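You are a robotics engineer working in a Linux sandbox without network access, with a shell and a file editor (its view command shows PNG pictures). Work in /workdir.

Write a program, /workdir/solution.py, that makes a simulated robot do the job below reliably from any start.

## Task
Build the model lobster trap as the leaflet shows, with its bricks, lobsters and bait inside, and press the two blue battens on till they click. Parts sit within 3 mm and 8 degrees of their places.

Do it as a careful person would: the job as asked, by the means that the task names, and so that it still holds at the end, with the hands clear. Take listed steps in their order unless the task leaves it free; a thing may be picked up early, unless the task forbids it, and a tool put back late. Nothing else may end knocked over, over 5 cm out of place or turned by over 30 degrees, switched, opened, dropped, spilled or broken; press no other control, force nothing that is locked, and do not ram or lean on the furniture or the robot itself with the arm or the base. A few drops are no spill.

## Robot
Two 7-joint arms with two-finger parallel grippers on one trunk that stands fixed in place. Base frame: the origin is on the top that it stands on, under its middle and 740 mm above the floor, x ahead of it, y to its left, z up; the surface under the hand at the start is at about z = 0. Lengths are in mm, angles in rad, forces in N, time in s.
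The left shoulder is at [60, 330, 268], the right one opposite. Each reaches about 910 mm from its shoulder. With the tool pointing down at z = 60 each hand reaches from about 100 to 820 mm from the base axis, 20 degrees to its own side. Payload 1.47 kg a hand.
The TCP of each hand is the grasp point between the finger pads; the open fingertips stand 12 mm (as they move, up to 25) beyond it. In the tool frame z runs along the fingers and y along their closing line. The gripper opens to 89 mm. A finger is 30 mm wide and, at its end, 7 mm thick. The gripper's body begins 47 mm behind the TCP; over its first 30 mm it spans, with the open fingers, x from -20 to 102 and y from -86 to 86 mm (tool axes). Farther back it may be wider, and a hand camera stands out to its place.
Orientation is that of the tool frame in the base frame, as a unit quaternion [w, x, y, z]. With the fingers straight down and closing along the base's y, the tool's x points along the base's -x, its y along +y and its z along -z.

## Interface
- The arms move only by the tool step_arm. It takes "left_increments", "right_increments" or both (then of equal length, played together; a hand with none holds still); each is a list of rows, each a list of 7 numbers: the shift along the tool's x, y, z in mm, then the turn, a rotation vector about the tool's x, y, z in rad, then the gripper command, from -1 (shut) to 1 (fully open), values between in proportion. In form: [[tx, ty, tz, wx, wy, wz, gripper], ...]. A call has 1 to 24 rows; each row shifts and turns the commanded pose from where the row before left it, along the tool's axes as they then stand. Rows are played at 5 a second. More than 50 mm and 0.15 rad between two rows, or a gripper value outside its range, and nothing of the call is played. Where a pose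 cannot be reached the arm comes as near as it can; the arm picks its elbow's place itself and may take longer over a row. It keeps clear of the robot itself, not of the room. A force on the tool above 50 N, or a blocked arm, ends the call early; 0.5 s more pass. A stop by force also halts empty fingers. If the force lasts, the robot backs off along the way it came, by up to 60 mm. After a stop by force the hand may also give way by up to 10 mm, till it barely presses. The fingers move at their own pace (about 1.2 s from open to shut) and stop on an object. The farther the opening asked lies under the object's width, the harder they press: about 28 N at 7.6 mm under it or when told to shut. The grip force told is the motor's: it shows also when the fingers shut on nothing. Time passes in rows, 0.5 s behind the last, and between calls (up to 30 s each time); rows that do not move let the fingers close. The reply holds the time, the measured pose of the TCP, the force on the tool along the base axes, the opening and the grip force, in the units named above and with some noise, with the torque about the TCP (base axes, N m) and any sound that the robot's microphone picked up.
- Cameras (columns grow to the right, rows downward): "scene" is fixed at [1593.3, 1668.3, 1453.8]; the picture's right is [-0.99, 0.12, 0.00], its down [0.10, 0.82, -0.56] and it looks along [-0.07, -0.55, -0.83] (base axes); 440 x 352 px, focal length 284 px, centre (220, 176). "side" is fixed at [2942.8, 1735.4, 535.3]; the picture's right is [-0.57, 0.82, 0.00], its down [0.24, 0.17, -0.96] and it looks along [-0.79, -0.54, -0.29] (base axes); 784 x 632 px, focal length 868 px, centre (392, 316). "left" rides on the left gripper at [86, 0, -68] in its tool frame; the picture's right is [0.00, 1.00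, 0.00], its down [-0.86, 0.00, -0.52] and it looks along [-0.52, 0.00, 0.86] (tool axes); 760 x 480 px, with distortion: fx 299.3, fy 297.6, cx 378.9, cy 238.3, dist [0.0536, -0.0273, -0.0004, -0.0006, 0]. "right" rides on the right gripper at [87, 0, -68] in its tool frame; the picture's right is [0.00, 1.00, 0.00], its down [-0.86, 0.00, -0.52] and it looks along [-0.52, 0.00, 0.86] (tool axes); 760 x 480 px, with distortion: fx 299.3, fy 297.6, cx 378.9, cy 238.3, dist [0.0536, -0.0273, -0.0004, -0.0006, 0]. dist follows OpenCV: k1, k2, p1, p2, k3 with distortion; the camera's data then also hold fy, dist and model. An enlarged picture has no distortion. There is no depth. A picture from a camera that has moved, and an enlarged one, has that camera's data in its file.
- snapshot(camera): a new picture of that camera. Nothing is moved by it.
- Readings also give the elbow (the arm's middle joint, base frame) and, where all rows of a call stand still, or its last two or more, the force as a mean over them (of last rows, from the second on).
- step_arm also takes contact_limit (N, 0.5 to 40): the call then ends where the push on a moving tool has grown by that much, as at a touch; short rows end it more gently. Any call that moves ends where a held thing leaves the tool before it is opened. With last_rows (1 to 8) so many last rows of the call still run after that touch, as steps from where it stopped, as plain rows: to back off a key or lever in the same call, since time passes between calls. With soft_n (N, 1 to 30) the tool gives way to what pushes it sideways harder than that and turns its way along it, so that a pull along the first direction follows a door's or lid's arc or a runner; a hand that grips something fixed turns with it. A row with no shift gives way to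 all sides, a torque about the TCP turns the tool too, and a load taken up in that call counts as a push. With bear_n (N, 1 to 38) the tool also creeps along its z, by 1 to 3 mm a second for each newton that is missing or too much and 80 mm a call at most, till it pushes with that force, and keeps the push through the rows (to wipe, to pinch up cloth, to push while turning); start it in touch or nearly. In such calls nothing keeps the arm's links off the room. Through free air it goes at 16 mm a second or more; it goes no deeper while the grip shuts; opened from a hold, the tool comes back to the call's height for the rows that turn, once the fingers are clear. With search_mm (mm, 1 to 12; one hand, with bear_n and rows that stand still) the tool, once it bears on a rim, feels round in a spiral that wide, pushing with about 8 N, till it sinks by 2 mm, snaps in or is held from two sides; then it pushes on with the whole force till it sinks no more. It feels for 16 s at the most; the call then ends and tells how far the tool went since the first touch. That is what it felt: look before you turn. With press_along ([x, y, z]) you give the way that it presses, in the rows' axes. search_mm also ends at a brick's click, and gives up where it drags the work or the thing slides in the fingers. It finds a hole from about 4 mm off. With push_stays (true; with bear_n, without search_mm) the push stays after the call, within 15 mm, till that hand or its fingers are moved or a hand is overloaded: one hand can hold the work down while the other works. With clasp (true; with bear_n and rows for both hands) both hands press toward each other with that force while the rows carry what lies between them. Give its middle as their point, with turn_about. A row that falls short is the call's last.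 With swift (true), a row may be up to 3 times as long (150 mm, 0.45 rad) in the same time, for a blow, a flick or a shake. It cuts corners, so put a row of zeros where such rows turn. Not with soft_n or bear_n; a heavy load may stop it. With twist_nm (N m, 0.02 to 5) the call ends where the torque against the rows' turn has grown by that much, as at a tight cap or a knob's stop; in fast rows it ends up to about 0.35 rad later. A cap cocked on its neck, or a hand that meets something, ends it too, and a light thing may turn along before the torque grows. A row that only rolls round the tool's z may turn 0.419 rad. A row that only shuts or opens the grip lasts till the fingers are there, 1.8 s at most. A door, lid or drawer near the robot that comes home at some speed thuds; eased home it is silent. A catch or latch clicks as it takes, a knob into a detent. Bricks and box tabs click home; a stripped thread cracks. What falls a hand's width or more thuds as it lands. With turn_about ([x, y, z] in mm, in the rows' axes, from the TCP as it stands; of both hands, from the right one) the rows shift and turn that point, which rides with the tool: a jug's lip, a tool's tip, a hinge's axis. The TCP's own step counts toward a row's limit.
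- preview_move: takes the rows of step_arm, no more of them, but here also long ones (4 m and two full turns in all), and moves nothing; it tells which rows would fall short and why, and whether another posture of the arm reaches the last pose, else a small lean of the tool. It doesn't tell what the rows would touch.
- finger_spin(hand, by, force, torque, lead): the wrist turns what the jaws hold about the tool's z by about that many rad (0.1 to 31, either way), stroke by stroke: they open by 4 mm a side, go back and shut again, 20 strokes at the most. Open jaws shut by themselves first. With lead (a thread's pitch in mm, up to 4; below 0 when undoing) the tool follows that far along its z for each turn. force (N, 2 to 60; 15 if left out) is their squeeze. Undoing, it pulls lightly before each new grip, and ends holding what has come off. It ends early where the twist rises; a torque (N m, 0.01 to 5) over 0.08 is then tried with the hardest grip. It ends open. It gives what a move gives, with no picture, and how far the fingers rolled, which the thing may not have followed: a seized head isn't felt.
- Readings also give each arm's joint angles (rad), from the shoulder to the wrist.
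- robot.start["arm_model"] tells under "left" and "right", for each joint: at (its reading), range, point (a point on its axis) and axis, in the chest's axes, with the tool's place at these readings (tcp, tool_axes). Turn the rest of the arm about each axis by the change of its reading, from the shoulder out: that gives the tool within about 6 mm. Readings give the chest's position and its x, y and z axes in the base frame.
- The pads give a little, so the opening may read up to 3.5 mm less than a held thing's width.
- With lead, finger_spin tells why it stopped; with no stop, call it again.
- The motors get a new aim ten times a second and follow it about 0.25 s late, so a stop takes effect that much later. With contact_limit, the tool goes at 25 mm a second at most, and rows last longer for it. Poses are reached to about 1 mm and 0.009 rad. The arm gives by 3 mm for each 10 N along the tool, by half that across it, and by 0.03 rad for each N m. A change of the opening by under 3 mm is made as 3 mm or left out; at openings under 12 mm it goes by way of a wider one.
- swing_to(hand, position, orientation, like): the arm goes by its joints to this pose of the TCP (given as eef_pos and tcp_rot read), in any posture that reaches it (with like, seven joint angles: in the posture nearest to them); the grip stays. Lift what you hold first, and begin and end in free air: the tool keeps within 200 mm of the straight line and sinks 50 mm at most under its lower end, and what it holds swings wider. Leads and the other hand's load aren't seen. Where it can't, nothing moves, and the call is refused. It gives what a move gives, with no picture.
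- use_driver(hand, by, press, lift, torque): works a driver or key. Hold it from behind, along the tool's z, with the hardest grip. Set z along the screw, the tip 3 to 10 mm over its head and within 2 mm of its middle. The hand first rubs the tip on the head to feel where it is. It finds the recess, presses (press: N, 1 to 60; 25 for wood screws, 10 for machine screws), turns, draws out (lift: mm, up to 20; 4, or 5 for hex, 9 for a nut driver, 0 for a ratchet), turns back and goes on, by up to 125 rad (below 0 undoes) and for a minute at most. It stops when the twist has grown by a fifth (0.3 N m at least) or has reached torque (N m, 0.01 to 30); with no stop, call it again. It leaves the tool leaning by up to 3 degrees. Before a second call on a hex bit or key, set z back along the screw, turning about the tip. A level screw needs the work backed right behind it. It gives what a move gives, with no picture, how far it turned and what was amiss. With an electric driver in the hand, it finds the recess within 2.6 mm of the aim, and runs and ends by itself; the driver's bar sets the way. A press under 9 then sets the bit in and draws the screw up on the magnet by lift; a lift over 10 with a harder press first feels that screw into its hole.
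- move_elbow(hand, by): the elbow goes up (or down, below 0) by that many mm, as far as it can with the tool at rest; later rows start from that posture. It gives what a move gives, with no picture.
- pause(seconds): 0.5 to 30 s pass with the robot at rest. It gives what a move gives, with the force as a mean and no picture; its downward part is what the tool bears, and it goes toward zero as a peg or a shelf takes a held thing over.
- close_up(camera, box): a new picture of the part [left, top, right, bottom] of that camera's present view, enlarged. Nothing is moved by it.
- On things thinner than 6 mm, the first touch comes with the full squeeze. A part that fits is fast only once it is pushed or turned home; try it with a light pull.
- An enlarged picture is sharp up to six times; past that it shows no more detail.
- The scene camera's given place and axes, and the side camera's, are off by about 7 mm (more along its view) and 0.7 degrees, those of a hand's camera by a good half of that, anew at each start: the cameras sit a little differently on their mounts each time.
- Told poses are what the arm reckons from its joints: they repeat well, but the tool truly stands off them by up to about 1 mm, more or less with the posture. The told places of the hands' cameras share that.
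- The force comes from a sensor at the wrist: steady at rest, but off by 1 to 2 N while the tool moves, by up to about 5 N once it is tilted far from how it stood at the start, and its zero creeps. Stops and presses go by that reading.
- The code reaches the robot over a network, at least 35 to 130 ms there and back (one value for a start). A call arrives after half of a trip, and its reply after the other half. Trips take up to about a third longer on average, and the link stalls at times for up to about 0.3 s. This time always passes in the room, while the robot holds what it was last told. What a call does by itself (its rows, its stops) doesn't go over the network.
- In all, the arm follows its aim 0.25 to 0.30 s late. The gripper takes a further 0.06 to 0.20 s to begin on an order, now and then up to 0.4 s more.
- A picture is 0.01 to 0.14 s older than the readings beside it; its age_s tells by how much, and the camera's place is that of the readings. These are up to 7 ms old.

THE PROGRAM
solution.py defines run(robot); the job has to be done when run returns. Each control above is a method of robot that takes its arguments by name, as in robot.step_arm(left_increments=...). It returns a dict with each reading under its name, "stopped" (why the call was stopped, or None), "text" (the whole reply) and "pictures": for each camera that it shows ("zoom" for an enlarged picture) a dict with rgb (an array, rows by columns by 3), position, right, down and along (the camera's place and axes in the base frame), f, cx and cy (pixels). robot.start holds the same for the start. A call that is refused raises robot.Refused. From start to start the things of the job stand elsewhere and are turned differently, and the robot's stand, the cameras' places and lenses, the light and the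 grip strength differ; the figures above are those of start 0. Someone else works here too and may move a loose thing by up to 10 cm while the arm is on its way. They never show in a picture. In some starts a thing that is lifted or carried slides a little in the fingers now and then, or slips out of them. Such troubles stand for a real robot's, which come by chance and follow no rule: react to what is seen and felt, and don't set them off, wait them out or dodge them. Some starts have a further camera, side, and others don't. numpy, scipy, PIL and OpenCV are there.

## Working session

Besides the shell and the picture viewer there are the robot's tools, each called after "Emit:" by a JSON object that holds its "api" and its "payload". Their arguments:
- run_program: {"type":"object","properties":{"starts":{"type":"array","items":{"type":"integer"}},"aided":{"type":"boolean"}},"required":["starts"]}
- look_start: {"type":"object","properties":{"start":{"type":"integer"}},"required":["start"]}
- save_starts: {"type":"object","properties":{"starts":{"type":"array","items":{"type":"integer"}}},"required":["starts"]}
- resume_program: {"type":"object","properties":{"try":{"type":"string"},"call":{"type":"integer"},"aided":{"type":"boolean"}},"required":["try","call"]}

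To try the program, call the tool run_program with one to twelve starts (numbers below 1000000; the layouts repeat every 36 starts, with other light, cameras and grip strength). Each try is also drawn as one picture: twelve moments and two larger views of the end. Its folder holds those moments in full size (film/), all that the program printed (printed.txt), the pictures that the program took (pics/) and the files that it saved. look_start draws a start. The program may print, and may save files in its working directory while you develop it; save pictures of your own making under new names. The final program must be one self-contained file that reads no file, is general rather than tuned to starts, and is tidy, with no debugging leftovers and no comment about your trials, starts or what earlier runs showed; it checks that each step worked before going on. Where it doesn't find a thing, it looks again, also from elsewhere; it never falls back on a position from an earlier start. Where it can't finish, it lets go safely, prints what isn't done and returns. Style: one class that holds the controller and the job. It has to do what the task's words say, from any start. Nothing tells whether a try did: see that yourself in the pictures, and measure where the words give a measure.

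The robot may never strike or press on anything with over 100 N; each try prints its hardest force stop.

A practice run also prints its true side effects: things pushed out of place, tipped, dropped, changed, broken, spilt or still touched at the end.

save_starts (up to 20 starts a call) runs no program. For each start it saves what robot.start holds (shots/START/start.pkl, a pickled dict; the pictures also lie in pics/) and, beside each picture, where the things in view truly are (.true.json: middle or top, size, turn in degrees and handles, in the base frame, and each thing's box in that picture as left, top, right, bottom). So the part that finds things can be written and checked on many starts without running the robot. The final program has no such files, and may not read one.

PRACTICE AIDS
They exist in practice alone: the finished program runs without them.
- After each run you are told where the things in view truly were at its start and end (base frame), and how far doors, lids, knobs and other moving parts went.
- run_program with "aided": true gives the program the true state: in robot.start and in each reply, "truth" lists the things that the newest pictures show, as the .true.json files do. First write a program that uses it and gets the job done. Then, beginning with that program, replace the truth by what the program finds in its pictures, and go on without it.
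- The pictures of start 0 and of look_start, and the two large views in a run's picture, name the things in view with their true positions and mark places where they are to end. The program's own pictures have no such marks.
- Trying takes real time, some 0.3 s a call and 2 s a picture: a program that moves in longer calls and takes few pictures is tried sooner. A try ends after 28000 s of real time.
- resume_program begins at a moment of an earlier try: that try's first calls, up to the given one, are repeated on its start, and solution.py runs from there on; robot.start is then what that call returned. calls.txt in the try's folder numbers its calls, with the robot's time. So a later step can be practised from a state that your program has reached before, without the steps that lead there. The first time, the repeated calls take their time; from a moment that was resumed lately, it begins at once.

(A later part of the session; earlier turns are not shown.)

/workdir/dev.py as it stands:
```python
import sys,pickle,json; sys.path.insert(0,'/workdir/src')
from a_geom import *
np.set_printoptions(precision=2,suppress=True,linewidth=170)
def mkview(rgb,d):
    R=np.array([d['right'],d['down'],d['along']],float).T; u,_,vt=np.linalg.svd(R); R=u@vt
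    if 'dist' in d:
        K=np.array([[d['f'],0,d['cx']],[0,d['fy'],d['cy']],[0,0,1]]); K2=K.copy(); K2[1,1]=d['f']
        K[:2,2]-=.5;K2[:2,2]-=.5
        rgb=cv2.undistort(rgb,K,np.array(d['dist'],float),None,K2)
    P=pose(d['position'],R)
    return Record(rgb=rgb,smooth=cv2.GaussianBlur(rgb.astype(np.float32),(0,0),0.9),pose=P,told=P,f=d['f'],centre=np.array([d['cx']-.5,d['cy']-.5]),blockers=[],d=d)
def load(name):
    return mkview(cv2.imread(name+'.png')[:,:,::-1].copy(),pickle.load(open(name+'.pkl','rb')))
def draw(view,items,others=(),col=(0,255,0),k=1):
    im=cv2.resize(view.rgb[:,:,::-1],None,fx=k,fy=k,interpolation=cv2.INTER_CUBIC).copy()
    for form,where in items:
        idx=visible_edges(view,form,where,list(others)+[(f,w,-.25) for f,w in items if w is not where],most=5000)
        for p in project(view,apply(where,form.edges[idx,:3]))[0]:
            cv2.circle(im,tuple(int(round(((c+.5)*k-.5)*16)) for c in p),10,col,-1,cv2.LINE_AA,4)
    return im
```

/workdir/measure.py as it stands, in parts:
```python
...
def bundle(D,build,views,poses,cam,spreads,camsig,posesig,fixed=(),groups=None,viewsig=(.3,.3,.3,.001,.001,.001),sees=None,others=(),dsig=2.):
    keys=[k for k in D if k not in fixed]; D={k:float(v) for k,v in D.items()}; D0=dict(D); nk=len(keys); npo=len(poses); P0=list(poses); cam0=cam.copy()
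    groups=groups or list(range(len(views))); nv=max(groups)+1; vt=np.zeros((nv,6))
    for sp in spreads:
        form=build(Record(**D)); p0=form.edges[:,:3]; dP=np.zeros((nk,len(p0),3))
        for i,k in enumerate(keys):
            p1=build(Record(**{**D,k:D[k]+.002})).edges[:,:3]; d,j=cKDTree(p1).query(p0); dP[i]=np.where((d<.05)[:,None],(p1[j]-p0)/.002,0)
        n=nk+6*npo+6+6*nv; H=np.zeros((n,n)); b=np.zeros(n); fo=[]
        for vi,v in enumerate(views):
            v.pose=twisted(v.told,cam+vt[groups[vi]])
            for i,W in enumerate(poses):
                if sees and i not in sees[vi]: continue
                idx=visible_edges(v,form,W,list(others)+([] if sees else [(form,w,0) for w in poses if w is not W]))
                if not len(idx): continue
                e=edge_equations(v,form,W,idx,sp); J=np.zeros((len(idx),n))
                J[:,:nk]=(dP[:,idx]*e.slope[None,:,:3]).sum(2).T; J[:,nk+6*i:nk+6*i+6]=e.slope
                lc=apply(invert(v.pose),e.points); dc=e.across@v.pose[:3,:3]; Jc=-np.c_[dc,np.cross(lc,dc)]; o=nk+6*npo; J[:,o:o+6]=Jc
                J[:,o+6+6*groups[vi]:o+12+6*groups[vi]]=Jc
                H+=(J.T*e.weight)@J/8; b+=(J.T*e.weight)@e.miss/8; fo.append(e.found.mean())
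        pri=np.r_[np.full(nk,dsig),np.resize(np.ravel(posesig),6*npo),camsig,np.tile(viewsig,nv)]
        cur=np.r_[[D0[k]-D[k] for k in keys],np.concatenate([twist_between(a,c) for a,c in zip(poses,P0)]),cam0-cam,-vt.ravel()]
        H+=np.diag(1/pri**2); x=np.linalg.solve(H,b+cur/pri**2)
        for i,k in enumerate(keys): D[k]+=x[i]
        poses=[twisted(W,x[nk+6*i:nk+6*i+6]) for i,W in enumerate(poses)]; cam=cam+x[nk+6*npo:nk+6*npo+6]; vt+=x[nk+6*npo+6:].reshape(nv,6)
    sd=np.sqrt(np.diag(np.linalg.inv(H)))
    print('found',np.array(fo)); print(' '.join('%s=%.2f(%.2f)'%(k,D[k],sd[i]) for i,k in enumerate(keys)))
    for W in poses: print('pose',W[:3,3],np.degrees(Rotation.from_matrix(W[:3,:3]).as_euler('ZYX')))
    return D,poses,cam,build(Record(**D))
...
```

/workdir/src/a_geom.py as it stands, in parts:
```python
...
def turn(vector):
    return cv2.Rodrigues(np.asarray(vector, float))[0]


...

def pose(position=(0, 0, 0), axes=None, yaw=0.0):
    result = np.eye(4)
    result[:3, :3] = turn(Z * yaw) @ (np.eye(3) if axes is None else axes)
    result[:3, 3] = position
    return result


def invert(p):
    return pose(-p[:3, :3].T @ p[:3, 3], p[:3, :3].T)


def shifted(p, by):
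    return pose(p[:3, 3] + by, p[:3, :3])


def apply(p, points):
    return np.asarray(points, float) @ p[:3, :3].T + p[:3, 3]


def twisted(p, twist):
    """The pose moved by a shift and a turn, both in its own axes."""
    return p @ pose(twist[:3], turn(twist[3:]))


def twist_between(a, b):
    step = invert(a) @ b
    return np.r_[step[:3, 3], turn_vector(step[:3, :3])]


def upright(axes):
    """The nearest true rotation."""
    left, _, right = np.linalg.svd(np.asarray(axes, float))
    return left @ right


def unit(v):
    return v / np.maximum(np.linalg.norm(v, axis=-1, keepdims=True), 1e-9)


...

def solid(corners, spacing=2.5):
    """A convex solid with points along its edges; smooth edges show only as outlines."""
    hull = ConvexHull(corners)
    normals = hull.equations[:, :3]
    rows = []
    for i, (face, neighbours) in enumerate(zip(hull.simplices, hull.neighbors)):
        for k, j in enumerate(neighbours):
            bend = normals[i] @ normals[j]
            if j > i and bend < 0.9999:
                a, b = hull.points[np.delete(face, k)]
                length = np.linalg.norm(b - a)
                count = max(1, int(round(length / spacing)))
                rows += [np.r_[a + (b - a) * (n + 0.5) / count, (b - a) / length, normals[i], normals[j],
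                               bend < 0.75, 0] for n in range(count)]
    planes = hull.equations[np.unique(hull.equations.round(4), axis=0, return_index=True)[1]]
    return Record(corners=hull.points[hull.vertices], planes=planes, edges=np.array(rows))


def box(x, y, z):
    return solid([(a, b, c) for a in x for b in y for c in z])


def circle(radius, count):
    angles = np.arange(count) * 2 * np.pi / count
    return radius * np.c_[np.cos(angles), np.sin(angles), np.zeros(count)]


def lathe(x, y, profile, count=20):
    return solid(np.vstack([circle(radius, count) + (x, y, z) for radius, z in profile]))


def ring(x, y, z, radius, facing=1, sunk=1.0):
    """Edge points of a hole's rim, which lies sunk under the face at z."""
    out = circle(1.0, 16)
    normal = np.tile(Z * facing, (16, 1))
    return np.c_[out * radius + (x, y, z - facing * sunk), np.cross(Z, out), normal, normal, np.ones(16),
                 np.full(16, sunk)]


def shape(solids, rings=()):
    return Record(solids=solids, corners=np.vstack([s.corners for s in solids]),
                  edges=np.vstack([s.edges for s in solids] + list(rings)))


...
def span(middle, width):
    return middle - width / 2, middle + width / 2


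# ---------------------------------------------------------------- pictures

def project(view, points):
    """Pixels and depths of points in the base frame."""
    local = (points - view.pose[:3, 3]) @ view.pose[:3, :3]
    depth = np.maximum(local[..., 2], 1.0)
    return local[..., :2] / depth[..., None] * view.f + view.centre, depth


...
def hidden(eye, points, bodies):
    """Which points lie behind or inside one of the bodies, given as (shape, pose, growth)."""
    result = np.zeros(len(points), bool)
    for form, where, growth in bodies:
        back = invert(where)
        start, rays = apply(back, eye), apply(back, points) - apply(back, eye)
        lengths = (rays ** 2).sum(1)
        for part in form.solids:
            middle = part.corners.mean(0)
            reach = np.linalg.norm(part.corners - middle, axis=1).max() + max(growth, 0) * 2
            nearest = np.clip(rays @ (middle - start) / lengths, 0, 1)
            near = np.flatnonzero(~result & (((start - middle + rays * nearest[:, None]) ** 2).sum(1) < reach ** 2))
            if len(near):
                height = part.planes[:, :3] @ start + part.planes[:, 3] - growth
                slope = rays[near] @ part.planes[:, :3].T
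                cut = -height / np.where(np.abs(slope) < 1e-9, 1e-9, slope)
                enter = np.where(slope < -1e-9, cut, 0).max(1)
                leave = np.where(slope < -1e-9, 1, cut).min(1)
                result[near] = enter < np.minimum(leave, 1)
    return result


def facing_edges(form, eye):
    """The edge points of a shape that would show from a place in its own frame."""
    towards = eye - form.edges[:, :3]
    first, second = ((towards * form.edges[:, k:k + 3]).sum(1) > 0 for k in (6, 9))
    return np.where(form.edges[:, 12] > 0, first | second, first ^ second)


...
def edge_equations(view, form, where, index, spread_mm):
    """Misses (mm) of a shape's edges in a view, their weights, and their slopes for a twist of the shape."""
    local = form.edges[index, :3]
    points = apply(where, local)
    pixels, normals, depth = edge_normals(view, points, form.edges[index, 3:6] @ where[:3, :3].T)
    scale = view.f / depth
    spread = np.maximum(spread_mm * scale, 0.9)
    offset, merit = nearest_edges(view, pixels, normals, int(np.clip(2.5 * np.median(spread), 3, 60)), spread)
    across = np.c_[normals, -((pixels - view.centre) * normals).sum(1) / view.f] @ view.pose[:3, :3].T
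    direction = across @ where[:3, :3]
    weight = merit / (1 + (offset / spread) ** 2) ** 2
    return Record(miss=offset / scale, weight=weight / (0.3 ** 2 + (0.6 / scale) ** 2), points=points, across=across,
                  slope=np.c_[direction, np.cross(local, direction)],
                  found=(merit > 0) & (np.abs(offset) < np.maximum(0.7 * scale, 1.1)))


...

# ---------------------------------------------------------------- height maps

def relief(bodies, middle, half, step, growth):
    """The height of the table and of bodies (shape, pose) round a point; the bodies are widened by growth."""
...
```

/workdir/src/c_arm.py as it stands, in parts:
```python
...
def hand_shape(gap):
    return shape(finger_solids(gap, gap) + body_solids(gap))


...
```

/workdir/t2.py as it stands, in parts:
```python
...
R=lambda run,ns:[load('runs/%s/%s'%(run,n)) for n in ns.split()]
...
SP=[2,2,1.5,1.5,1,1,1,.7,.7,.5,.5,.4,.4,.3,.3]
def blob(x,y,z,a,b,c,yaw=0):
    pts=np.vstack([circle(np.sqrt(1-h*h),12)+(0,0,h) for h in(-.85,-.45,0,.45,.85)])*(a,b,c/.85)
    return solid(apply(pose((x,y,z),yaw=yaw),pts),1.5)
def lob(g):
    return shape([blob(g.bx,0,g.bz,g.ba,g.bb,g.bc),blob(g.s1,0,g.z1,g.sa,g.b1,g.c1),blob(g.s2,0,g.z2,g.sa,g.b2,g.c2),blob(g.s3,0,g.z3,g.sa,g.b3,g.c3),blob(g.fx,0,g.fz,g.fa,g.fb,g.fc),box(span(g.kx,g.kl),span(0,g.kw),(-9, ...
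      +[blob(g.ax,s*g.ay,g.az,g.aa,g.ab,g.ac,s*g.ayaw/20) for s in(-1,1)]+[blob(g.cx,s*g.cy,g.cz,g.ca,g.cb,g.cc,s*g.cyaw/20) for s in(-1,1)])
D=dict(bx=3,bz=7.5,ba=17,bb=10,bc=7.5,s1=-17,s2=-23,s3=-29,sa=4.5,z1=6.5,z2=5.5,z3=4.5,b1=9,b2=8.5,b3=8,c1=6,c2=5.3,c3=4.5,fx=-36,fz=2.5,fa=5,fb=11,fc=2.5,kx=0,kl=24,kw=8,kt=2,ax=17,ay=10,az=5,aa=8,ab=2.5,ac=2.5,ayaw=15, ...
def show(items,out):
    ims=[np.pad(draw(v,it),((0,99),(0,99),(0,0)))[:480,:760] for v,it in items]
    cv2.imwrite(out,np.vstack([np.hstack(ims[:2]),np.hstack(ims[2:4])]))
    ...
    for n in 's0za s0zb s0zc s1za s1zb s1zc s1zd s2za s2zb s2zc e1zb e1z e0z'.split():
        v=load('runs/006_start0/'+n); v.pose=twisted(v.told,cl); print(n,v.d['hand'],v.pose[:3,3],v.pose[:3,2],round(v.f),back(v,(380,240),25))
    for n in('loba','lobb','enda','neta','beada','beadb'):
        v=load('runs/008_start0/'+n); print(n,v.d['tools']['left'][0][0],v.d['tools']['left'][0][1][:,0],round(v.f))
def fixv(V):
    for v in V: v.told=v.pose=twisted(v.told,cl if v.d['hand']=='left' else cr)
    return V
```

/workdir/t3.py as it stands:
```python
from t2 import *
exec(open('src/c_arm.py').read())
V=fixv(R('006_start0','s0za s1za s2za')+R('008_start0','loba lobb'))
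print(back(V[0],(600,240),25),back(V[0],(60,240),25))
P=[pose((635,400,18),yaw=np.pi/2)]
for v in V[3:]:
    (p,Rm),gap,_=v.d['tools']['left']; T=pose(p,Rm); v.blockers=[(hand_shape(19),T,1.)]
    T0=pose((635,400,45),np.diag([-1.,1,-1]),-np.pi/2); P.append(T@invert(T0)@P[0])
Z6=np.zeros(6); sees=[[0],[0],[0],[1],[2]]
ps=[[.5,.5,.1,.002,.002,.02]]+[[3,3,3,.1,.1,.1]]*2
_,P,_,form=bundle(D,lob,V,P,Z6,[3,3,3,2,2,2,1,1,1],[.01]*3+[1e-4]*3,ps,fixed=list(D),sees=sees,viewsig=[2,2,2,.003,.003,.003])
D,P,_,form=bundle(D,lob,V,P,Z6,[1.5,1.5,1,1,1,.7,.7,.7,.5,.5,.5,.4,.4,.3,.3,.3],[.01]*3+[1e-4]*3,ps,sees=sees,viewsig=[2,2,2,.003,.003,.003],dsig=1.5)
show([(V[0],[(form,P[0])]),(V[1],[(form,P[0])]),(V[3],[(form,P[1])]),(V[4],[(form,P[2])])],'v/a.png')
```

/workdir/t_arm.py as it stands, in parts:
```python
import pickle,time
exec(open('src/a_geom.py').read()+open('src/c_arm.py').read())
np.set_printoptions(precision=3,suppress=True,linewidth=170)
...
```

View /workdir/v/a.png

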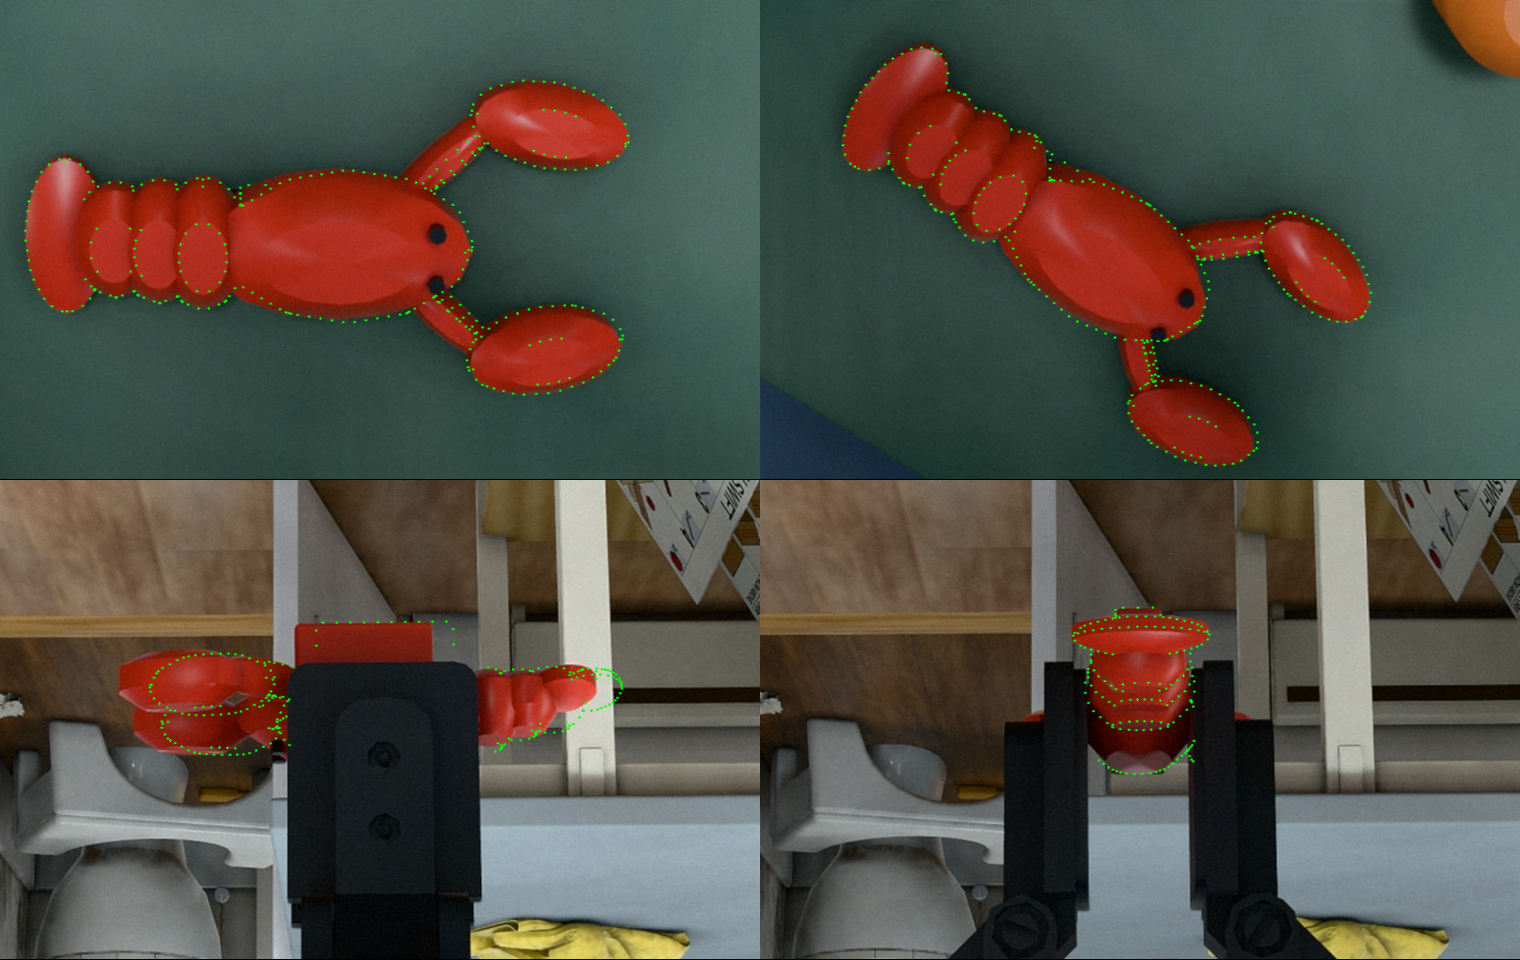

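```bash
cd /workdir && python3 - <<'EOF'
s=open('src/a_geom.py').read()
a=s.index('# ---------------------------------------------------------------- pictures'); b=s.index('# ---------------------------------------------------------------- height maps')
open('old_geom.py','w').write(s)
s=s[:a]+s[b:]
s=s.replace('''def shape(solids, rings=()):
    return Record(solids=solids, corners=np.vstack([s.corners for s in solids]),
                  edges=np.vstack([s.edges for s in solids] + list(rings)))
''','''def blob(middle, radii, yaw=0.0):
    """An ellipsoid with a flat top and bottom."""
    corners = np.vstack([circle(np.sqrt(1 - h * h), 12) + (0, 0, h / 0.85) for h in (-0.85, -0.45, 0, 0.45, 0.85)])
    return solid(apply(pose(middle, yaw=yaw), corners * radii), 2.0)


def shape(solids, rings=(), colours=("wood",)):
    corners = np.vstack([s.corners for s in solids])
    size = np.ptp(corners, axis=0)
    inner = [s.corners.mean(0) + (s.corners - s.corners.mean(0)) * share for s in solids for share in (0.3, 0.6)]
    return Record(solids=solids, corners=corners, edges=np.vstack([s.edges for s in solids] + list(rings)),
                  colours=colours, inner=thinned(np.vstack(inner), 150), middle=corners.min(0) + size / 2,
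                  radius=np.linalg.norm(size) / 2)


def joined(bodies):
    """One shape from several, given as (shape, pose)."""
    def moved(rows, where):
        return np.c_[apply(where, rows[:, :3]), (rows[:, 3:12].reshape(-1, 3) @ where[:3, :3].T).reshape(-1, 9),
                     rows[:, 12:]]

    solids = [Record(corners=apply(where, s.corners), planes=s.planes @ invert(where), edges=np.zeros((0, 14)))
              for form, where in bodies for s in form.solids]
    return shape(solids, [moved(form.edges, where) for form, where in bodies])


def thinned(rows, most):
    return rows if len(rows) <= most else rows[np.linspace(0, len(rows) - 1, most).astype(int)]
''')
s=s.replace('''def solid(corners, spacing=2.5):
    """A convex solid with points along its edges; smooth edges show only as outlines."""''','''def solid(corners, spacing=2.5):
    """A convex solid with points along its edges.

    An edge point is a row: place, tangent, the two face normals, whether the edge is sharp (smooth ones show only
    as outlines) and how far it lies sunk under its face.
    """''')
s=s.replace("def box(x, y, z):\n    return solid([(a, b, c) for a in x for b in y for c in z])","def box(x, y, z, spacing=2.5):\n    return solid([(a, b, c) for a in x for b in y for c in z], spacing)")
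open('src/a_geom.py','w').write(s)
d=open('dev.py').read().replace("sys.path.insert(0,'/workdir/src')\nfrom a_geom import *","\nexec(''.join(open('/workdir/src/'+f).read() for f in('a_geom.py','b_parts.py','c_arm.py','d_sight.py')))")
a=d.index("    P=pose(d['position'],R)"); b=d.index('def load')
d=d[:a]+"    v=view_of(dict(d,rgb=rgb),[]); v.d=d; v.hand=d.get('hand')\n    if 'gap' in d: v.blockers=[(hand_shape(round(d['gap'])),pose(*d['tool']),1.5)]\n    elif 'tools' in d: v.blockers=[(hand_shape(round(d['tools'][v.hand][1])),d['tool'],1.5)]\n    return v\n"+d[b:]
d=d.replace("if w is not where],most=5000)","if w is not where],5000)")
open('dev.py','w').write(d)
EOF
cat > src/d_sight.py <<'EOF'


# ---------------------------------------------------------------- pictures

# log(red / green), log(blue / green) and their spreads
COLOURS = {"wood": (0.24, -0.42, 0.13, 0.19), "brick": (0.62, -0.30, 0.15, 0.16), "lobster": (1.0, -0.3, 0.3, 0.3),
           "bead": (0.58, -0.95, 0.16, 0.38), "buoy": (0.12, -1.25, 0.12, 0.45), "batten": (-0.6, 0.45, 0.22, 0.2),
           "tray": (-0.26, -0.16, 0.12, 0.12), "table": (-0.18, 0.16, 0.12, 0.12), "paper": (0.0, -0.07, 0.07, 0.11)}


def view_of(picture, blockers):
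    """An undistorted picture with its camera; blockers are bodies (shape, pose, growth) that may stand in the way."""
    told = pose(picture["position"], upright(np.transpose([picture[axis] for axis in ("right", "down", "along")])))
    smooth = cv2.GaussianBlur(picture["rgb"].astype(np.float32), (0, 0), 0.9)
    return Record(smooth=smooth, told=told, pose=told, f=picture["f"], blockers=blockers, maps={},
                  centre=np.array([picture["cx"], picture["cy"]]) - 0.5)


def edge_field(smooth):
    """The strength of edges times the cosine and the sine of twice their normal's direction."""
    root = np.sqrt(smooth + 20)
    gx, gy = (cv2.Sobel(root, cv2.CV_32F, *order, scale=0.125) for order in ((1, 0), (0, 1)))
    cosine, sine = (gx * gx - gy * gy) @ np.ones(3, np.float32), (gx * gy) @ np.full(3, 2, np.float32)
    return cv2.merge([cosine, sine]) / (np.hypot(cosine, sine) + 0.12)[..., None]


def edge_map(view, level):
    """The view's edge field, blurred and shrunk by two to the power of level."""
    if level not in view.maps:
        view.maps[level] = cv2.pyrDown(edge_map(view, level - 1)) if level else edge_field(view.smooth)
    return view.maps[level]


def colour_map(view, colours):
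    """How likely each pixel is to have one of the colours."""
    if "wood" not in view.maps:
        red, green, blue = np.log(cv2.split(view.smooth + 6))
        likely = np.array([np.exp(-0.5 * np.minimum(((red - green - a) / da) ** 2 + ((blue - green - b) / db) ** 2, 60))
                           for a, b, da, db in COLOURS.values()])
        view.maps.update(zip(COLOURS, (255 * likely / (likely.sum(0) + 0.003)).astype(np.uint8)))
    if colours not in view.maps:
        view.maps[colours] = sum(view.maps[name] for name in colours) / np.float32(255)
    return view.maps[colours]


def sample(image, pixels):
    return cv2.remap(image, np.asarray(pixels, np.float32), None, cv2.INTER_LINEAR, borderMode=cv2.BORDER_REPLICATE)


def project(view, points):
    """Pixels and depths of points in the base frame."""
    local = (points - view.pose[:3, 3]) @ view.pose[:3, :3]
    depth = np.maximum(local[..., 2], 1.0)
    return local[..., :2] / depth[..., None] * view.f + view.centre, depth


def in_picture(view, points):
    pixels, depth = project(view, points)
    return ((pixels > 5) & (pixels < np.array(view.smooth.shape[1::-1]) - 6)).all(-1) & (depth > 20)


def hidden(eye, points, bodies):
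    """Which points lie behind or inside one of the bodies, given as (shape, pose, growth)."""
    def passing(start, rays, middle, reach):
        nearest = np.clip(rays @ (middle - start) / (rays * rays).sum(1), 0, 1)
        return ((start - middle + rays * nearest[:, None]) ** 2).sum(1) < reach ** 2

    result = np.zeros(len(points), bool)
    for form, where, growth in bodies:
        start, rays = apply(invert(where), eye), (points - eye) @ where[:3, :3]
        index = np.flatnonzero(~result & passing(start, rays, form.middle, form.radius + 2 * abs(growth)))
        for part in form.solids if len(index) else ():
            height = part.planes[:, :3] @ start + part.planes[:, 3] - growth
            slope = part.planes[:, :3] @ rays[index].T
            cut = -height[:, None] / np.where(np.abs(slope) < 1e-9, 1e-9, slope)
            enter, leave = np.where(slope <= -1e-9, cut, 0).max(0), np.where(slope <= -1e-9, 1, cut).min(0)
            result[index] |= np.maximum(enter, 0) < np.minimum(leave, 1)
    return result


def facing_edges(form, eye):
    """The edge points of a shape that would show from a place in its own frame."""
    towards = eye - form.edges[:, :3]
    first, second = ((towards * form.edges[:, k:k + 3]).sum(1) > 0 for k in (6, 9))
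    return np.flatnonzero(np.where(form.edges[:, 12] > 0, first | second, first ^ second))


def mouths(edges):
    """Edge points, with the rims of holes raised to their faces."""
    return edges[:, :3] + edges[:, 6:9] * edges[:, 13:]


def visible_edges(view, form, where, others, most):
    """Indices of the edge points that the view shows, up to about the number given."""
    eye = view.pose[:3, 3]
    index = facing_edges(form, apply(invert(where), eye))
    index = thinned(index[in_picture(view, apply(where, form.edges[index, :3]))], 2 * most)
    bodies = [(form, where, -0.25)] + others + view.blockers
    return index[~hidden(eye, apply(where, mouths(form.edges[index])), bodies)]


def visible_inner(view, form, where, others):
    """The points inside a shape at which the view should show its colour."""
    points = apply(where, form.inner)
    return form.inner[in_picture(view, points) & ~hidden(view.pose[:3, 3], points, others + view.blockers)]


def pixel_slopes(view, where, local):
    """The pixels of a body's points, their depths, and how the pixels move with a twist of the body."""
    pixels, depth = project(view, apply(where, local))
    lens = np.concatenate([np.tile(np.eye(2) * view.f, (len(local), 1, 1)), (view.centre - pixels)[..., None]], 2)
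    by_shift = lens / depth[:, None, None] @ view.pose[:3, :3].T @ where[:3, :3]
    return pixels, depth, np.concatenate([by_shift, np.cross(local[:, None], by_shift)], 2)


def edge_normals(slopes, edges):
    return unit((slopes[..., :3] @ edges[:, 3:6, None])[:, ::-1, 0]) * (-1, 1)


def doubled(normals):
    return np.c_[normals[:, 0] ** 2 - normals[:, 1] ** 2, 2 * normals[:, 0] * normals[:, 1]].astype(np.float32)


# ---------------------------------------------------------------- fitting shapes to pictures

def pose_scores(form, where, twists, views, others, blur):
    """How well edges and colour agree with the views for each twist of a pose; blur is in mm."""
    edge, tint, edge_count, tint_count = 0, 0, 30, 10
    twists = twists.astype(np.float32)
    for view in views:
        edges = form.edges[visible_edges(view, form, where, others, 700 // (len(views) + 1))]
        if len(edges):
            pixels, depth, slopes = pixel_slopes(view, where, edges[:, :3])
            level = int(np.clip(np.rint(np.log2(blur * view.f / np.median(depth))), 0, 5))
            moved = (twists @ slopes.reshape(-1, 6).T.astype(np.float32) + pixels.ravel()) / 2 ** level
            field = sample(edge_map(view, level), moved.reshape(len(twists), -1, 2))
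            edge = edge + field.reshape(len(twists), -1) @ doubled(edge_normals(slopes, edges)).ravel()
            edge_count += len(edges)
        inner = thinned(visible_inner(view, form, where, others), 60)
        if len(inner):
            pixels, _, slopes = pixel_slopes(view, where, inner)
            moved = (twists @ slopes.reshape(-1, 6).T + pixels.ravel()).reshape(len(twists), -1, 2)
            tint = tint + sample(colour_map(view, form.colours), moved).sum(1)
            tint_count += len(inner)
    return np.zeros(len(twists)) + edge / edge_count + 0.4 * tint / tint_count


def search_pose(form, start, views, others, sigma):
    """The best pose found by ever narrower random draws; sigma maps normal draws to twists of the start."""
    rng = np.random.default_rng(0)
    extent = np.linalg.norm(sigma[:3]) + 0.5 * form.radius * np.linalg.norm(sigma[3:])
    rounds = int(np.clip(np.log(max(extent, 0.1) / 0.5) / np.log(1.7), 1, 8))
    where, parents, offset = start, np.zeros((1, 6)), np.zeros(6)
    for stage in range(rounds):
        scale = 1.3 / 1.7 ** stage
        count = 900 if stage == 0 else 400
        draws = np.vstack([parents, parents[np.arange(count) % len(parents)] + scale * rng.normal(size=(count, 6))])
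        scores = pose_scores(form, where, (draws - offset) @ sigma.T, views, others, 0.1 * extent * scale)
        parents = draws[np.argsort(0.003 * (draws ** 2).sum(1) - scores)[:max(3, 14 - 3 * stage)]]
        where, offset = twisted(where, sigma @ (parents[0] - offset)), parents[0]
    return where


def nearest_edges(view, colours, pixels, normals, spread):
    """For each edge point, the offset in pixels to the likeliest edge in the picture, and that edge's merit."""
    reach = int(np.clip(2.5 * np.median(spread), 3, 40))
    steps = np.arange(-reach - 2, reach + 3)
    across = pixels[:, None] + normals[:, None] * steps[None, :, None]
    along = normals[:, None, ::-1] * (-1, 1)
    colour = sum(sample(view.smooth, across + along * k) for k in (-1.5, 0, 1.5)) / 3
    change = np.linalg.norm(colour[:, 2:] - colour[:, :-2], axis=2)
    strength = change / (2 * np.sqrt(colour.mean((1, 2))[:, None] + 20))
    left, middle, right = strength[:, :-2], strength[:, 1:-1], strength[:, 2:]
    tint = sample(colour_map(view, colours), across)
    merit = np.where((middle >= left) & (middle > right) & (middle > 0.25), middle / (middle + 0.8), 0)
    merit = merit * (0.15 + 0.85 * np.maximum(tint[:, :-4], tint[:, 4:]))
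    offset = steps[2:-2] + 0.5 * (right - left) / np.maximum(2 * middle - left - right, 1e-6)
    best = (merit * np.exp(-0.5 * np.minimum((offset / spread[:, None]) ** 2, 50))).argmax(1)
    rows = np.arange(len(best))
    return np.where(merit[rows, best] > 0, offset[rows, best], 0), merit[rows, best]


def edge_equations(view, form, where, index, spread_mm):
    """Misses (mm) of a shape's edges in a view, their weights, and their slopes for a twist of the shape."""
    edges = form.edges[index]
    pixels, depth, slopes = pixel_slopes(view, where, edges[:, :3])
    normals, scale = edge_normals(slopes, edges), view.f / depth
    spread = np.maximum(spread_mm * scale, 0.8)
    offset, merit = nearest_edges(view, form.colours, pixels, normals, spread)
    weight = merit / (1 + (offset / spread) ** 2) ** 2 / (0.3 ** 2 + (0.6 / scale) ** 2)
    return Record(miss=offset / scale, weight=weight, slope=(normals[:, None] @ slopes)[:, 0] / scale[:, None],
                  found=np.minimum(merit / 0.4, 1) * (np.abs(offset) < np.maximum(0.6 * scale, 1.1)))


def fit_pose(form, start, views, others, sigma):
    """Moves a shape onto its edges in the views, from a start whose doubt is sigma (as in search_pose).

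    Gives the pose, the share of visible edges found, their number, the share of its colour, and the weight of
    the evidence for twists of the pose.
    """
    where, evidence, found = search_pose(form, start, views, others, sigma), np.zeros((6, 6)), np.zeros(0)
    trust = np.linalg.inv(sigma @ sigma.T + np.diag([1e-6] * 3 + [1e-10] * 3))
    for stage, spread in enumerate((1.0, 0.8, 0.6, 0.5, 0.4, 0.35)):
        if stage % 3 == 0:
            indices = [visible_edges(view, form, where, others, 1600 // (len(views) + 1)) for view in views]
        sets = [edge_equations(view, form, where, index, spread) for view, index in zip(views, indices) if len(index)]
        if sets:
            evidence = sum((e.slope.T * e.weight) @ e.slope for e in sets) / 6
            pull = trust @ twist_between(where, start) + sum((e.slope.T * e.weight) @ e.miss for e in sets) / 6
            where = twisted(where, np.linalg.solve(trust + evidence, pull))
            found = np.concatenate([e.found for e in sets])
    inner = [(view, apply(where, visible_inner(view, form, where, others))) for view in views]
    tint = [value for view, points in inner if len(points)
            for value in sample(colour_map(view, form.colours), project(view, points)[0][None])[0]]
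    return Record(pose=where, share=found.sum() / (len(found) + 5), count=len(found),
                  tint=np.mean(tint) if tint else 0.0, evidence=evidence)


def doubt(where, shift, rise, spin, tilt, about=None):
    """The sigma of a pose that is unsure sideways, in height, about the vertical and in tilt, round a point of it."""
    back = where[:3, :3].T
    sigma = np.zeros((6, 6))
    sigma[:3, :3], sigma[3:, 3:] = back * (shift, shift, rise), back * (tilt, tilt, spin)
    if about is not None:
        sigma[:3, 3:] = np.cross(about, sigma[3:, 3:].T).T
    return sigma


# ---------------------------------------------------------------- finding shapes on the table

CELL = 2.5


def free_pixels(view):
    """1 where no blocker stands before the camera."""
    if "free" not in view.maps:
        height, width = view.smooth.shape[:2]
        pixels = np.dstack(np.meshgrid(np.arange(4, width, 8), np.arange(4, height, 8)))
        rays = np.c_[(pixels.reshape(-1, 2) - view.centre) / view.f, np.ones(pixels.size // 2)]
        free = ~hidden(view.pose[:3, 3], apply(view.pose, 300 * rays), view.blockers).reshape(pixels.shape[:2])
        view.maps["free"] = cv2.resize(cv2.erode(free.astype(np.float32), None), (width, height))
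    return view.maps["free"]


def plan_view(views, area, z, colours):
    """Edge field and colour share of the level plane at z as the views agree on it; columns run along x."""
    (x0, x1), (y0, y1) = area
    size = int((x1 - x0) / CELL), int((y1 - y0) / CELL)
    total, weights = 0, 0.3
    for view in views:
        lens = np.array([[view.f, 0, view.centre[0]], [0, view.f, view.centre[1]], [0, 0, 1]])
        plane = lens @ invert(view.pose)[:3] @ np.array([[CELL, 0, x0], [0, CELL, y0], [0, 0, z], [0, 0, 1]])
        step = view.f * CELL / max(view.pose[2, 3] - z, 50)
        stack = cv2.merge([view.smooth, colour_map(view, colours)])
        stack, free = (cv2.warpPerspective(image, plane, size, flags=cv2.INTER_LINEAR | cv2.WARP_INVERSE_MAP)
                       for image in (cv2.blur(stack, (int(step) | 1,) * 2), free_pixels(view)))
        ahead = plane[2, 0] * np.arange(size[0]) + plane[2, 1] * np.arange(size[1])[:, None] + plane[2, 2] > 50
        weight = cv2.erode(free * ahead, None)[..., None]
        total = total + weight * np.dstack([edge_field(np.ascontiguousarray(stack[..., :3])), stack[..., 3] - 0.5])
        weights = weights + weight
    return (total / weights).astype(np.float32)


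def top_view(form, rest):
    """What shows of a resting shape from above: level edges (place, normal), and points of its top."""
    eye = apply(rest, form.middle) + Z * 1e5
    edges = form.edges[facing_edges(form, apply(invert(rest), eye))]
    edges = edges[~hidden(eye, apply(rest, mouths(edges)), [(form, rest, -0.25)])]
    tangents = edges[:, 3:6] @ rest[:3, :3].T
    level = np.abs(tangents[:, 2]) < 0.7
    ground = relief([(form, shifted(rest, Z * 100))], eye, form.radius, CELL, 0)
    top = np.c_[ground.corner + CELL * np.argwhere(ground.heights > 0), ground.heights[ground.heights > 0] - 100]
    return apply(rest, edges[level, :3]), unit(np.cross(Z, tangents[level])), top


def sightings(form, rest, period, views, area, most, blur=0.6):
    """Likely poses of a shape that lies as in rest, shifted and turned on the table, the best first."""
    points, normals, top = top_view(form, rest)
    plan = cv2.GaussianBlur(plan_view(views, area, np.median(points[:, 2]), form.colours), (0, 0), blur)
    middle = apply(rest, form.middle) * (1, 1, 0)
    reach = np.linalg.norm((points - middle)[:, :2], axis=1).max()
    half = int(reach / CELL) + 3
    plan = cv2.copyMakeBorder(plan, half, half, half, half, cv2.BORDER_CONSTANT)
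    found = []
    for yaw in np.linspace(0, period, int(period * reach / (7 * blur)) + 1, endpoint=False):
        spin = pose(yaw=yaw) @ pose(-middle)
        template = np.zeros((2 * half + 1, 2 * half + 1, 3), np.float32)
        for places, channels, values in ((points, slice(0, 2), doubled(normals @ spin[:3, :3].T)), (top, 2, 0.7)):
            columns, rows = np.rint(apply(spin, places)[:, :2] / CELL).astype(int).T + half
            np.add.at(template[..., channels], (rows, columns), values / len(places))
        score = cv2.matchTemplate(plan, template, cv2.TM_CCORR)
        rows, columns = np.nonzero((score == cv2.dilate(score, np.ones((7, 7)))) & (score > 0.1))
        for k in np.argsort(-score[rows, columns])[:most]:
            place = (area[0][0] + CELL * columns[k], area[1][0] + CELL * rows[k], 0)
            found.append((score[rows[k], columns[k]], pose(place) @ spin @ rest))
    return sorted(found, key=lambda item: -item[0])
EOF
cat > src/b_parts.py <<'EOF'
EOF
python3 - <<'EOF'
s=open('/workdir/measure.py').read()
s=s.replace("for w in poses if w is not W]))","for w in poses if w is not W]),1500)")
s=s.replace("J[:,:nk]=(dP","e.points=apply(W,form.edges[idx,:3]); e.across=e.slope[:,:3]@W[:3,:3].T; J[:,:nk]=(dP")
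open('/workdir/measure.py','w').write(s)
s=open('/workdir/dev.py').read()
s=s.replace("v.d=d;","v.d=d; v.rgb=rgb;")
open('/workdir/dev.py','w').write(s)
s=open('/workdir/t2.py').read()
a=s.index('def blob'); b=s.index('def lob')
s=s[:a]+"_b=blob\ndef blob(x,y,z,a,b,c,yaw=0): return _b((x,y,z),(a,b,c),yaw)\n"+s[b:]
s=s.replace("for s in(-1,1)])\nD=","for s in(-1,1)],colours=('lobster','brick'))\nD=")
open('/workdir/t2.py','w').write(s)
s=open('/workdir/t3.py').read()
s=s.replace("_,P,_,form=bundle(D,lob,V,P,Z6,[3,3,3,2,2,2,1,1,1]","""import time
D.update(bx=2.5,bz=8,bb=10.6,bc=7,sa=6,ab=2.5,az=4,cy=15.8,ca=11,cyaw=-4.2,fa=5.5)
form=lob(Record(**D))
for i,v in((1,V[3]),(2,V[4])):
    t=time.time(); f=fit_pose(form,P[i],[v],[],doubt(P[i],3,2,.05,.05)); print(f.share,f.tint,f.count,time.time()-t); P[i]=f.pose
_,P,_,form=bundle(D,lob,V,P,Z6,[3,3,3,2,2,2,1,1,1]""").replace("[3,3,3,2,2,2,1,1,1]","[2,2,1,1,1]").replace("[1.5,1.5,1,1,1,.7","[1,1,.7")
open('/workdir/t3.py','w').write(s.replace("exec(open('src/c_arm.py').read())\n",""))
EOF
python3 t3.py
```

```text
[634.25 436.11  25.  ] [634.97 363.18  25.  ]
0.7215649 0.8783388 159 0.07781720161437988
0.8100553 0.97890645 117 0.04429984092712402
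found [0.78 0.7  0.72 0.71 0.84]

pose [635.1  399.97  18.  ] [90.68  0.03 -0.01]
pose [524.87 249.31 232.91] [-0.44  0.01  0.94]
pose [521.7  249.82 233.15] [89.22  1.32  0.4 ]
found [0.92 0.9  0.89 0.85 0.9 ]
bx=2.46(0.64) bz=7.88(0.61) ba=17.11(0.52) bb=10.64(0.25) bc=6.69(0.85) s1=-16.91(0.55) s2=-22.92(0.60) s3=-28.92(0.60) sa=6.38(0.47) z1=5.99(0.77) z2=5.23(0.58) z3=4.46(0.60) b1=9.38(0.28) b2=8.77(0.26) b3=8.18(0.27) c1=6.47(0.78) c2=5.56(0.49) c3=4.72(0.45) fx=-35.89(0.54) fz=2.16(0.64) fa=5.65(0.28) fb=11.25(0.31) fc=2.84(0.35) kx=-0.63(0.70) kl=23.56(0.91) kw=7.52(0.94) kt=2.00(1.50) ax=17.34(0.66) ay=10.28(0.46) az=3.20(0.62) aa=7.71(0.96) ab=0.70(0.25) ac=2.94(0.35) ayaw=14.97(0.76) cx=29.81(0.57) cy=15.80(0.14) cz=4.86(0.67) ca=11.08(0.25) cb=6.01(0.16) cc=4.59(0.29) cyaw=-4.42(0.58)
pose [635.16 399.95  18.  ] [90.9   0.03 -0.02]
pose [525.1  249.23 233.09] [-0.58  0.34  0.33]
pose [521.7  250.04 233.14] [89.48  1.54  0.11]
```

View /workdir/v/a.png

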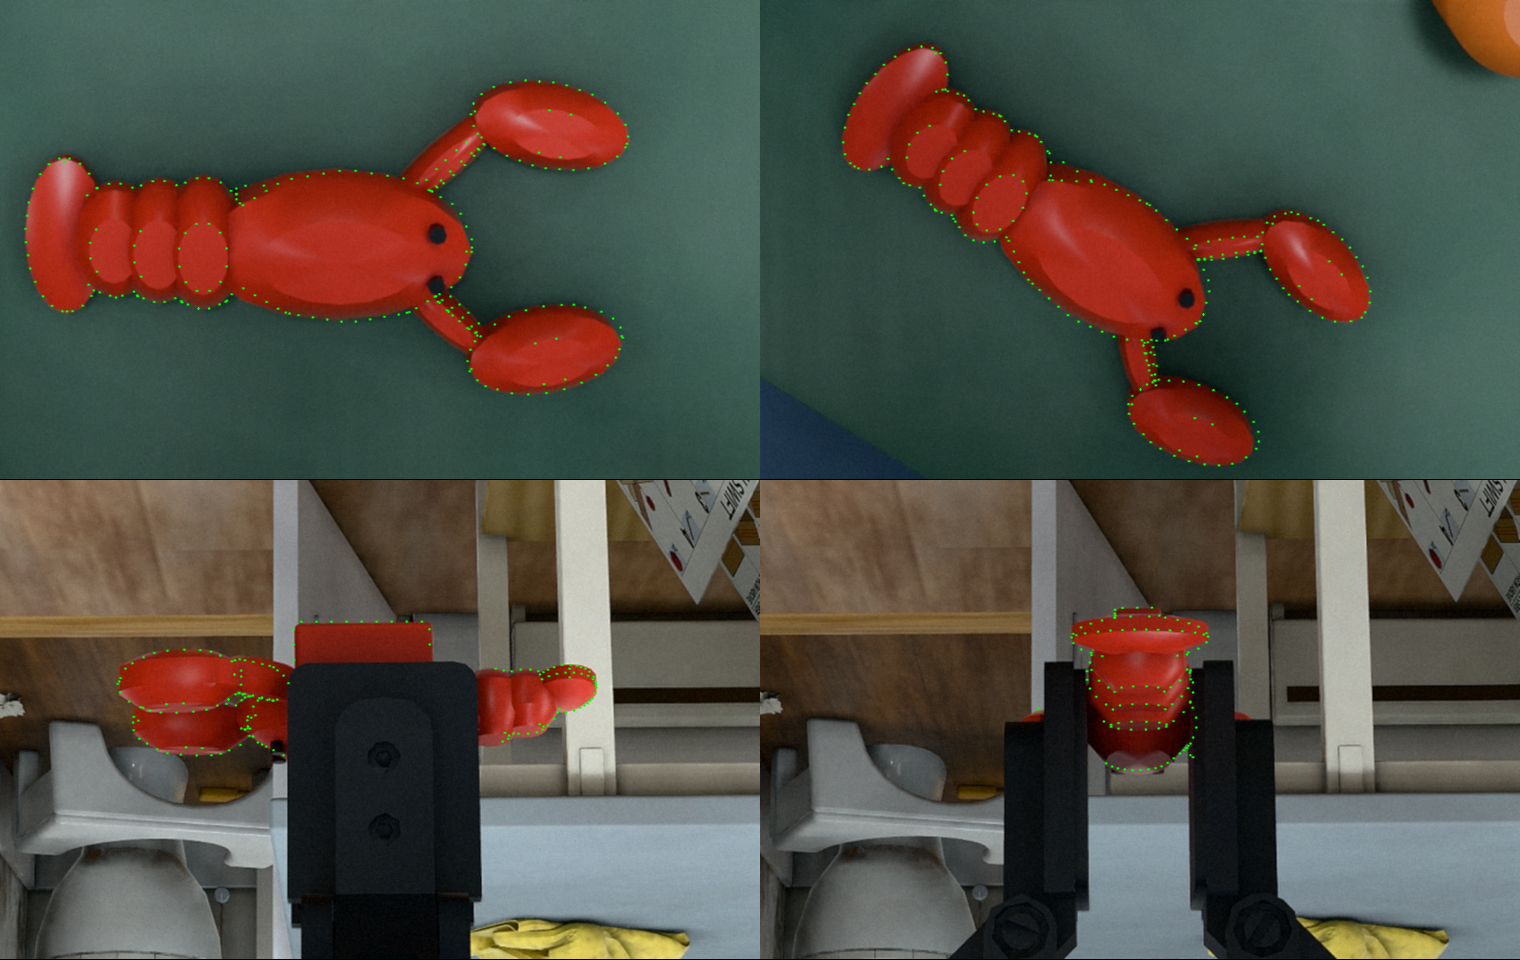

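```bash
cd /workdir && cat > t4.py <<'EOF'
from t2 import *
Z6=np.zeros(6); CS=[.01]*3+[1e-4]*3; SP=[1.5,1.5,1,1,.7,.7,.7,.5,.5,.5,.4,.4,.3,.3,.3]; out=[]
def buoy(g): return shape([lathe(0,0,[(g.p2,-10),(g.p,-8),(g.p,0)]),lathe(0,0,[(g.c,0),(g.c,g.z0)]),lathe(0,0,[(g.r0,g.z0),(15,g.z1),(15,g.z2),(g.r3,g.z3),(g.r4,g.z4)],24),lathe(0,0,[(g.s,g.z4),(g.s,80)])],colours=('buoy','wood','paper'))
D=dict(p2=2,p=3,c=6.5,z0=14,r0=11,z1=19,z2=42,r3=12.5,z3=55,r4=5,z4=70,s=3)
V=fixv(R('006_start0','s0zc s1zc')); form=buoy(Record(**D))
W=pose((584,575,15),turn(X*-np.pi/2),yaw=np.radians(-1))@pose((0,0,-35))
f=fit_pose(form,W,V[:1],[],doubt(W,3,.3,.05,.03,about=Z*35)); print(f.share,f.tint)
D,P,_,form=bundle(D,buoy,V,[f.pose],Z6,[3,3,2,2]+SP,CS,[.5,.5,2,.05,.05,1e-4],viewsig=[1.5,1.5,1.5,.002,.002,.002]); out.append((V[0],[(form,P[0])]))
def bead(g): return shape([lathe(0,0,[(g.r0,0),(g.r1,g.z1),(g.r2,g.z2),(g.r3,14),(g.r2,28-g.z2),(g.r1,28-g.z1),(g.r0,28)],24)],[ring(0,0,28,g.h,1,g.k)],colours=('bead','brick'))
D=dict(r0=6,r1=9.3,z1=3,r2=11.3,z2=8,r3=12,h=2.8,k=.8)
V=fixv(R('006_start0','s0zb s1zb s2zb')+R('008_start0','beada beadb')); P=[pose((565,425,18))]; form=bead(Record(**D))
for v in V[3:]:
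    (p,Rm),gap,_=v.d['tools']['left']; T=pose(p,Rm); v.blockers=[(hand_shape(24),T,1.)]
    W=T@invert(pose((565,425,50),np.diag([-1.,1,-1]),-np.pi/2))@P[0]; P.append(fit_pose(form,W,[v],[],doubt(W,1.5,1.5,0,.01)).pose)
D,P,_,form=bundle(D,bead,V,P,Z6,SP,CS,[[1,1,.1,.002,.002,1e-4]]+[[2,2,2,.02,.02,1e-4]]*2,sees=[[0],[0],[0],[1],[2]],viewsig=[2,2,2,.003,.003,.003],fixed=['z1','z2']); out.append((V[1],[(form,P[0])]))
def batten(g): return shape([box((-g.l,g.l),(-g.w,g.w),(0,g.t))],[ring(x,0,g.t,g.r,1,g.k) for x in(-g.x2,-g.x1,g.x1,g.x2)],colours=('batten',))
D=dict(l=68,w=8,t=10,r=2.8,k=.6,x1=18,x2=54); V=fixv(R('006_start0','e1zb s1zd e0z s0 e0 e1')); form=batten(Record(**D)); P=[]
for a,b in(((302,119),(239,435)),((412,83),(401,406))):
    a,b=back(V[0],a,28),back(V[0],b,28); W=pose((a+b)/2-Z*10,yaw=np.arctan2(*(b-a)[1::-1])); P.append(fit_pose(form,W,V[:1],[],doubt(W,2,.1,.02,.001)).pose)
D,P,_,form=bundle(D,batten,V,P,Z6,[2,2]+SP,CS,[1,1,.1,.002,.002,.01],viewsig=[1.5,1.5,1.5,.002,.002,.002],fixed=['x2']); out.append((V[1],[(form,w) for w in P]))
def frame(g,net=False):
    S=[box(span(s*g.px,g.pw),(-g.pt,g.pt),(0,g.t0)) for s in(-1,1)]+[box((-g.tl,g.tl),(-g.tw,g.tw),(g.t0,82))]+[lathe(s*g.px,0,[(g.q2,-12),(g.q,-9.5),(g.q,0)],12) for s in(-1,1)]
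    x=g.px-g.pw/2
    if net: return shape(S+[box((-x,x),(-g.st,g.st),(g.a0,g.a1))],[ring(0,0,82,g.hr)])
    return shape(S+[box((-x,x),(-g.st,g.st),z) for z in((g.a0,g.a1),(g.b0,g.b1))]+[lathe(x,0,[(g.r,82),(g.r,96),(g.r2,98)],12) for x in(-54,-18,18,54)])
D0=dict(px=58,pw=14,pt=7,t0=68,tl=68,tw=8,st=2.5,q=3.5,q2=2)
for nm,ex,net,y in(('end',dict(a0=6,a1=22,b0=37,b1=53,r=2.5,r2=1.5),False,355),('net',dict(a0=1,a1=5,hr=3.3),True,310)):
    D=dict(D0,**ex); V=fixv(R('008_start0','%sa %sb'%(nm,nm))+R('008_start0',nm+'own')); P=[]; bl=lambda g:frame(g,net); form=bl(Record(**D))
    for v in V:
        (p,Rm),gap,_=v.d['tools']['left']; T=pose(p,Rm); v.blockers=[(hand_shape(16),T,1.5)]
        W=T@invert(pose((435,y,110),np.diag([-1.,1,-1]),-np.pi))@pose((435,y,18)); f=fit_pose(form,W,[v],[],doubt(W,1.5,1.5,.01,.015,about=Z*82)); P.append(f.pose)
    D,P,_,form=bundle(D,bl,V,P,Z6,SP,CS,[2,2,2,.02,.02,.02],sees=[[0],[1],[2]],fixed=['px'])
    if net: out.append((V[0],[(form,P[0])]))
show(out,'v/a.png')
EOF
python3 t4.py | grep -v ^pose
```

```text
0.7451086 0.9204653
found [0.93 0.96]
p2=1.92(0.27) p=3.05(0.28) c=6.99(0.24) z0=12.45(0.36) r0=11.83(0.31) z1=18.01(1.51) z2=41.78(1.65) r3=12.33(0.65) z3=54.50(1.49) r4=4.54(1.00) z4=69.47(1.69) s=3.02(0.28)
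found [0.94 0.91 0.91 0.79 0.8 ]
r0=6.04(0.17) r1=8.55(0.67) r2=12.05(0.13) r3=12.00(2.00) h=2.80(0.15) k=0.67(0.42)
found [1.   1.   1.   0.99 0.98 1.   0.94 0.93 0.84 0.74 0.9  1.  ]
l=67.93(0.19) w=7.90(0.05) t=10.70(0.32) r=2.82(0.06) k=-0.22(0.26) x1=17.99(0.12)
found [0.89 0.91 0.76]
pw=13.78(0.29) pt=7.92(0.20) t0=68.26(0.33) tl=67.79(0.39) tw=7.94(0.15) st=2.09(0.35) q=3.51(0.34) q2=2.35(0.88) a0=6.31(0.44) a1=21.95(0.29) b0=37.35(0.36) b1=52.92(0.23) r=2.61(0.13) r2=1.56(0.30)
found [0.79 0.82 0.75]
pw=13.80(0.29) pt=7.81(0.21) t0=68.02(0.35) tl=67.79(0.47) tw=7.98(0.15) st=2.15(0.49) q=3.48(0.32) q2=1.85(0.89) a0=0.49(0.43) a1=4.28(0.36) hr=3.15(0.75)
```

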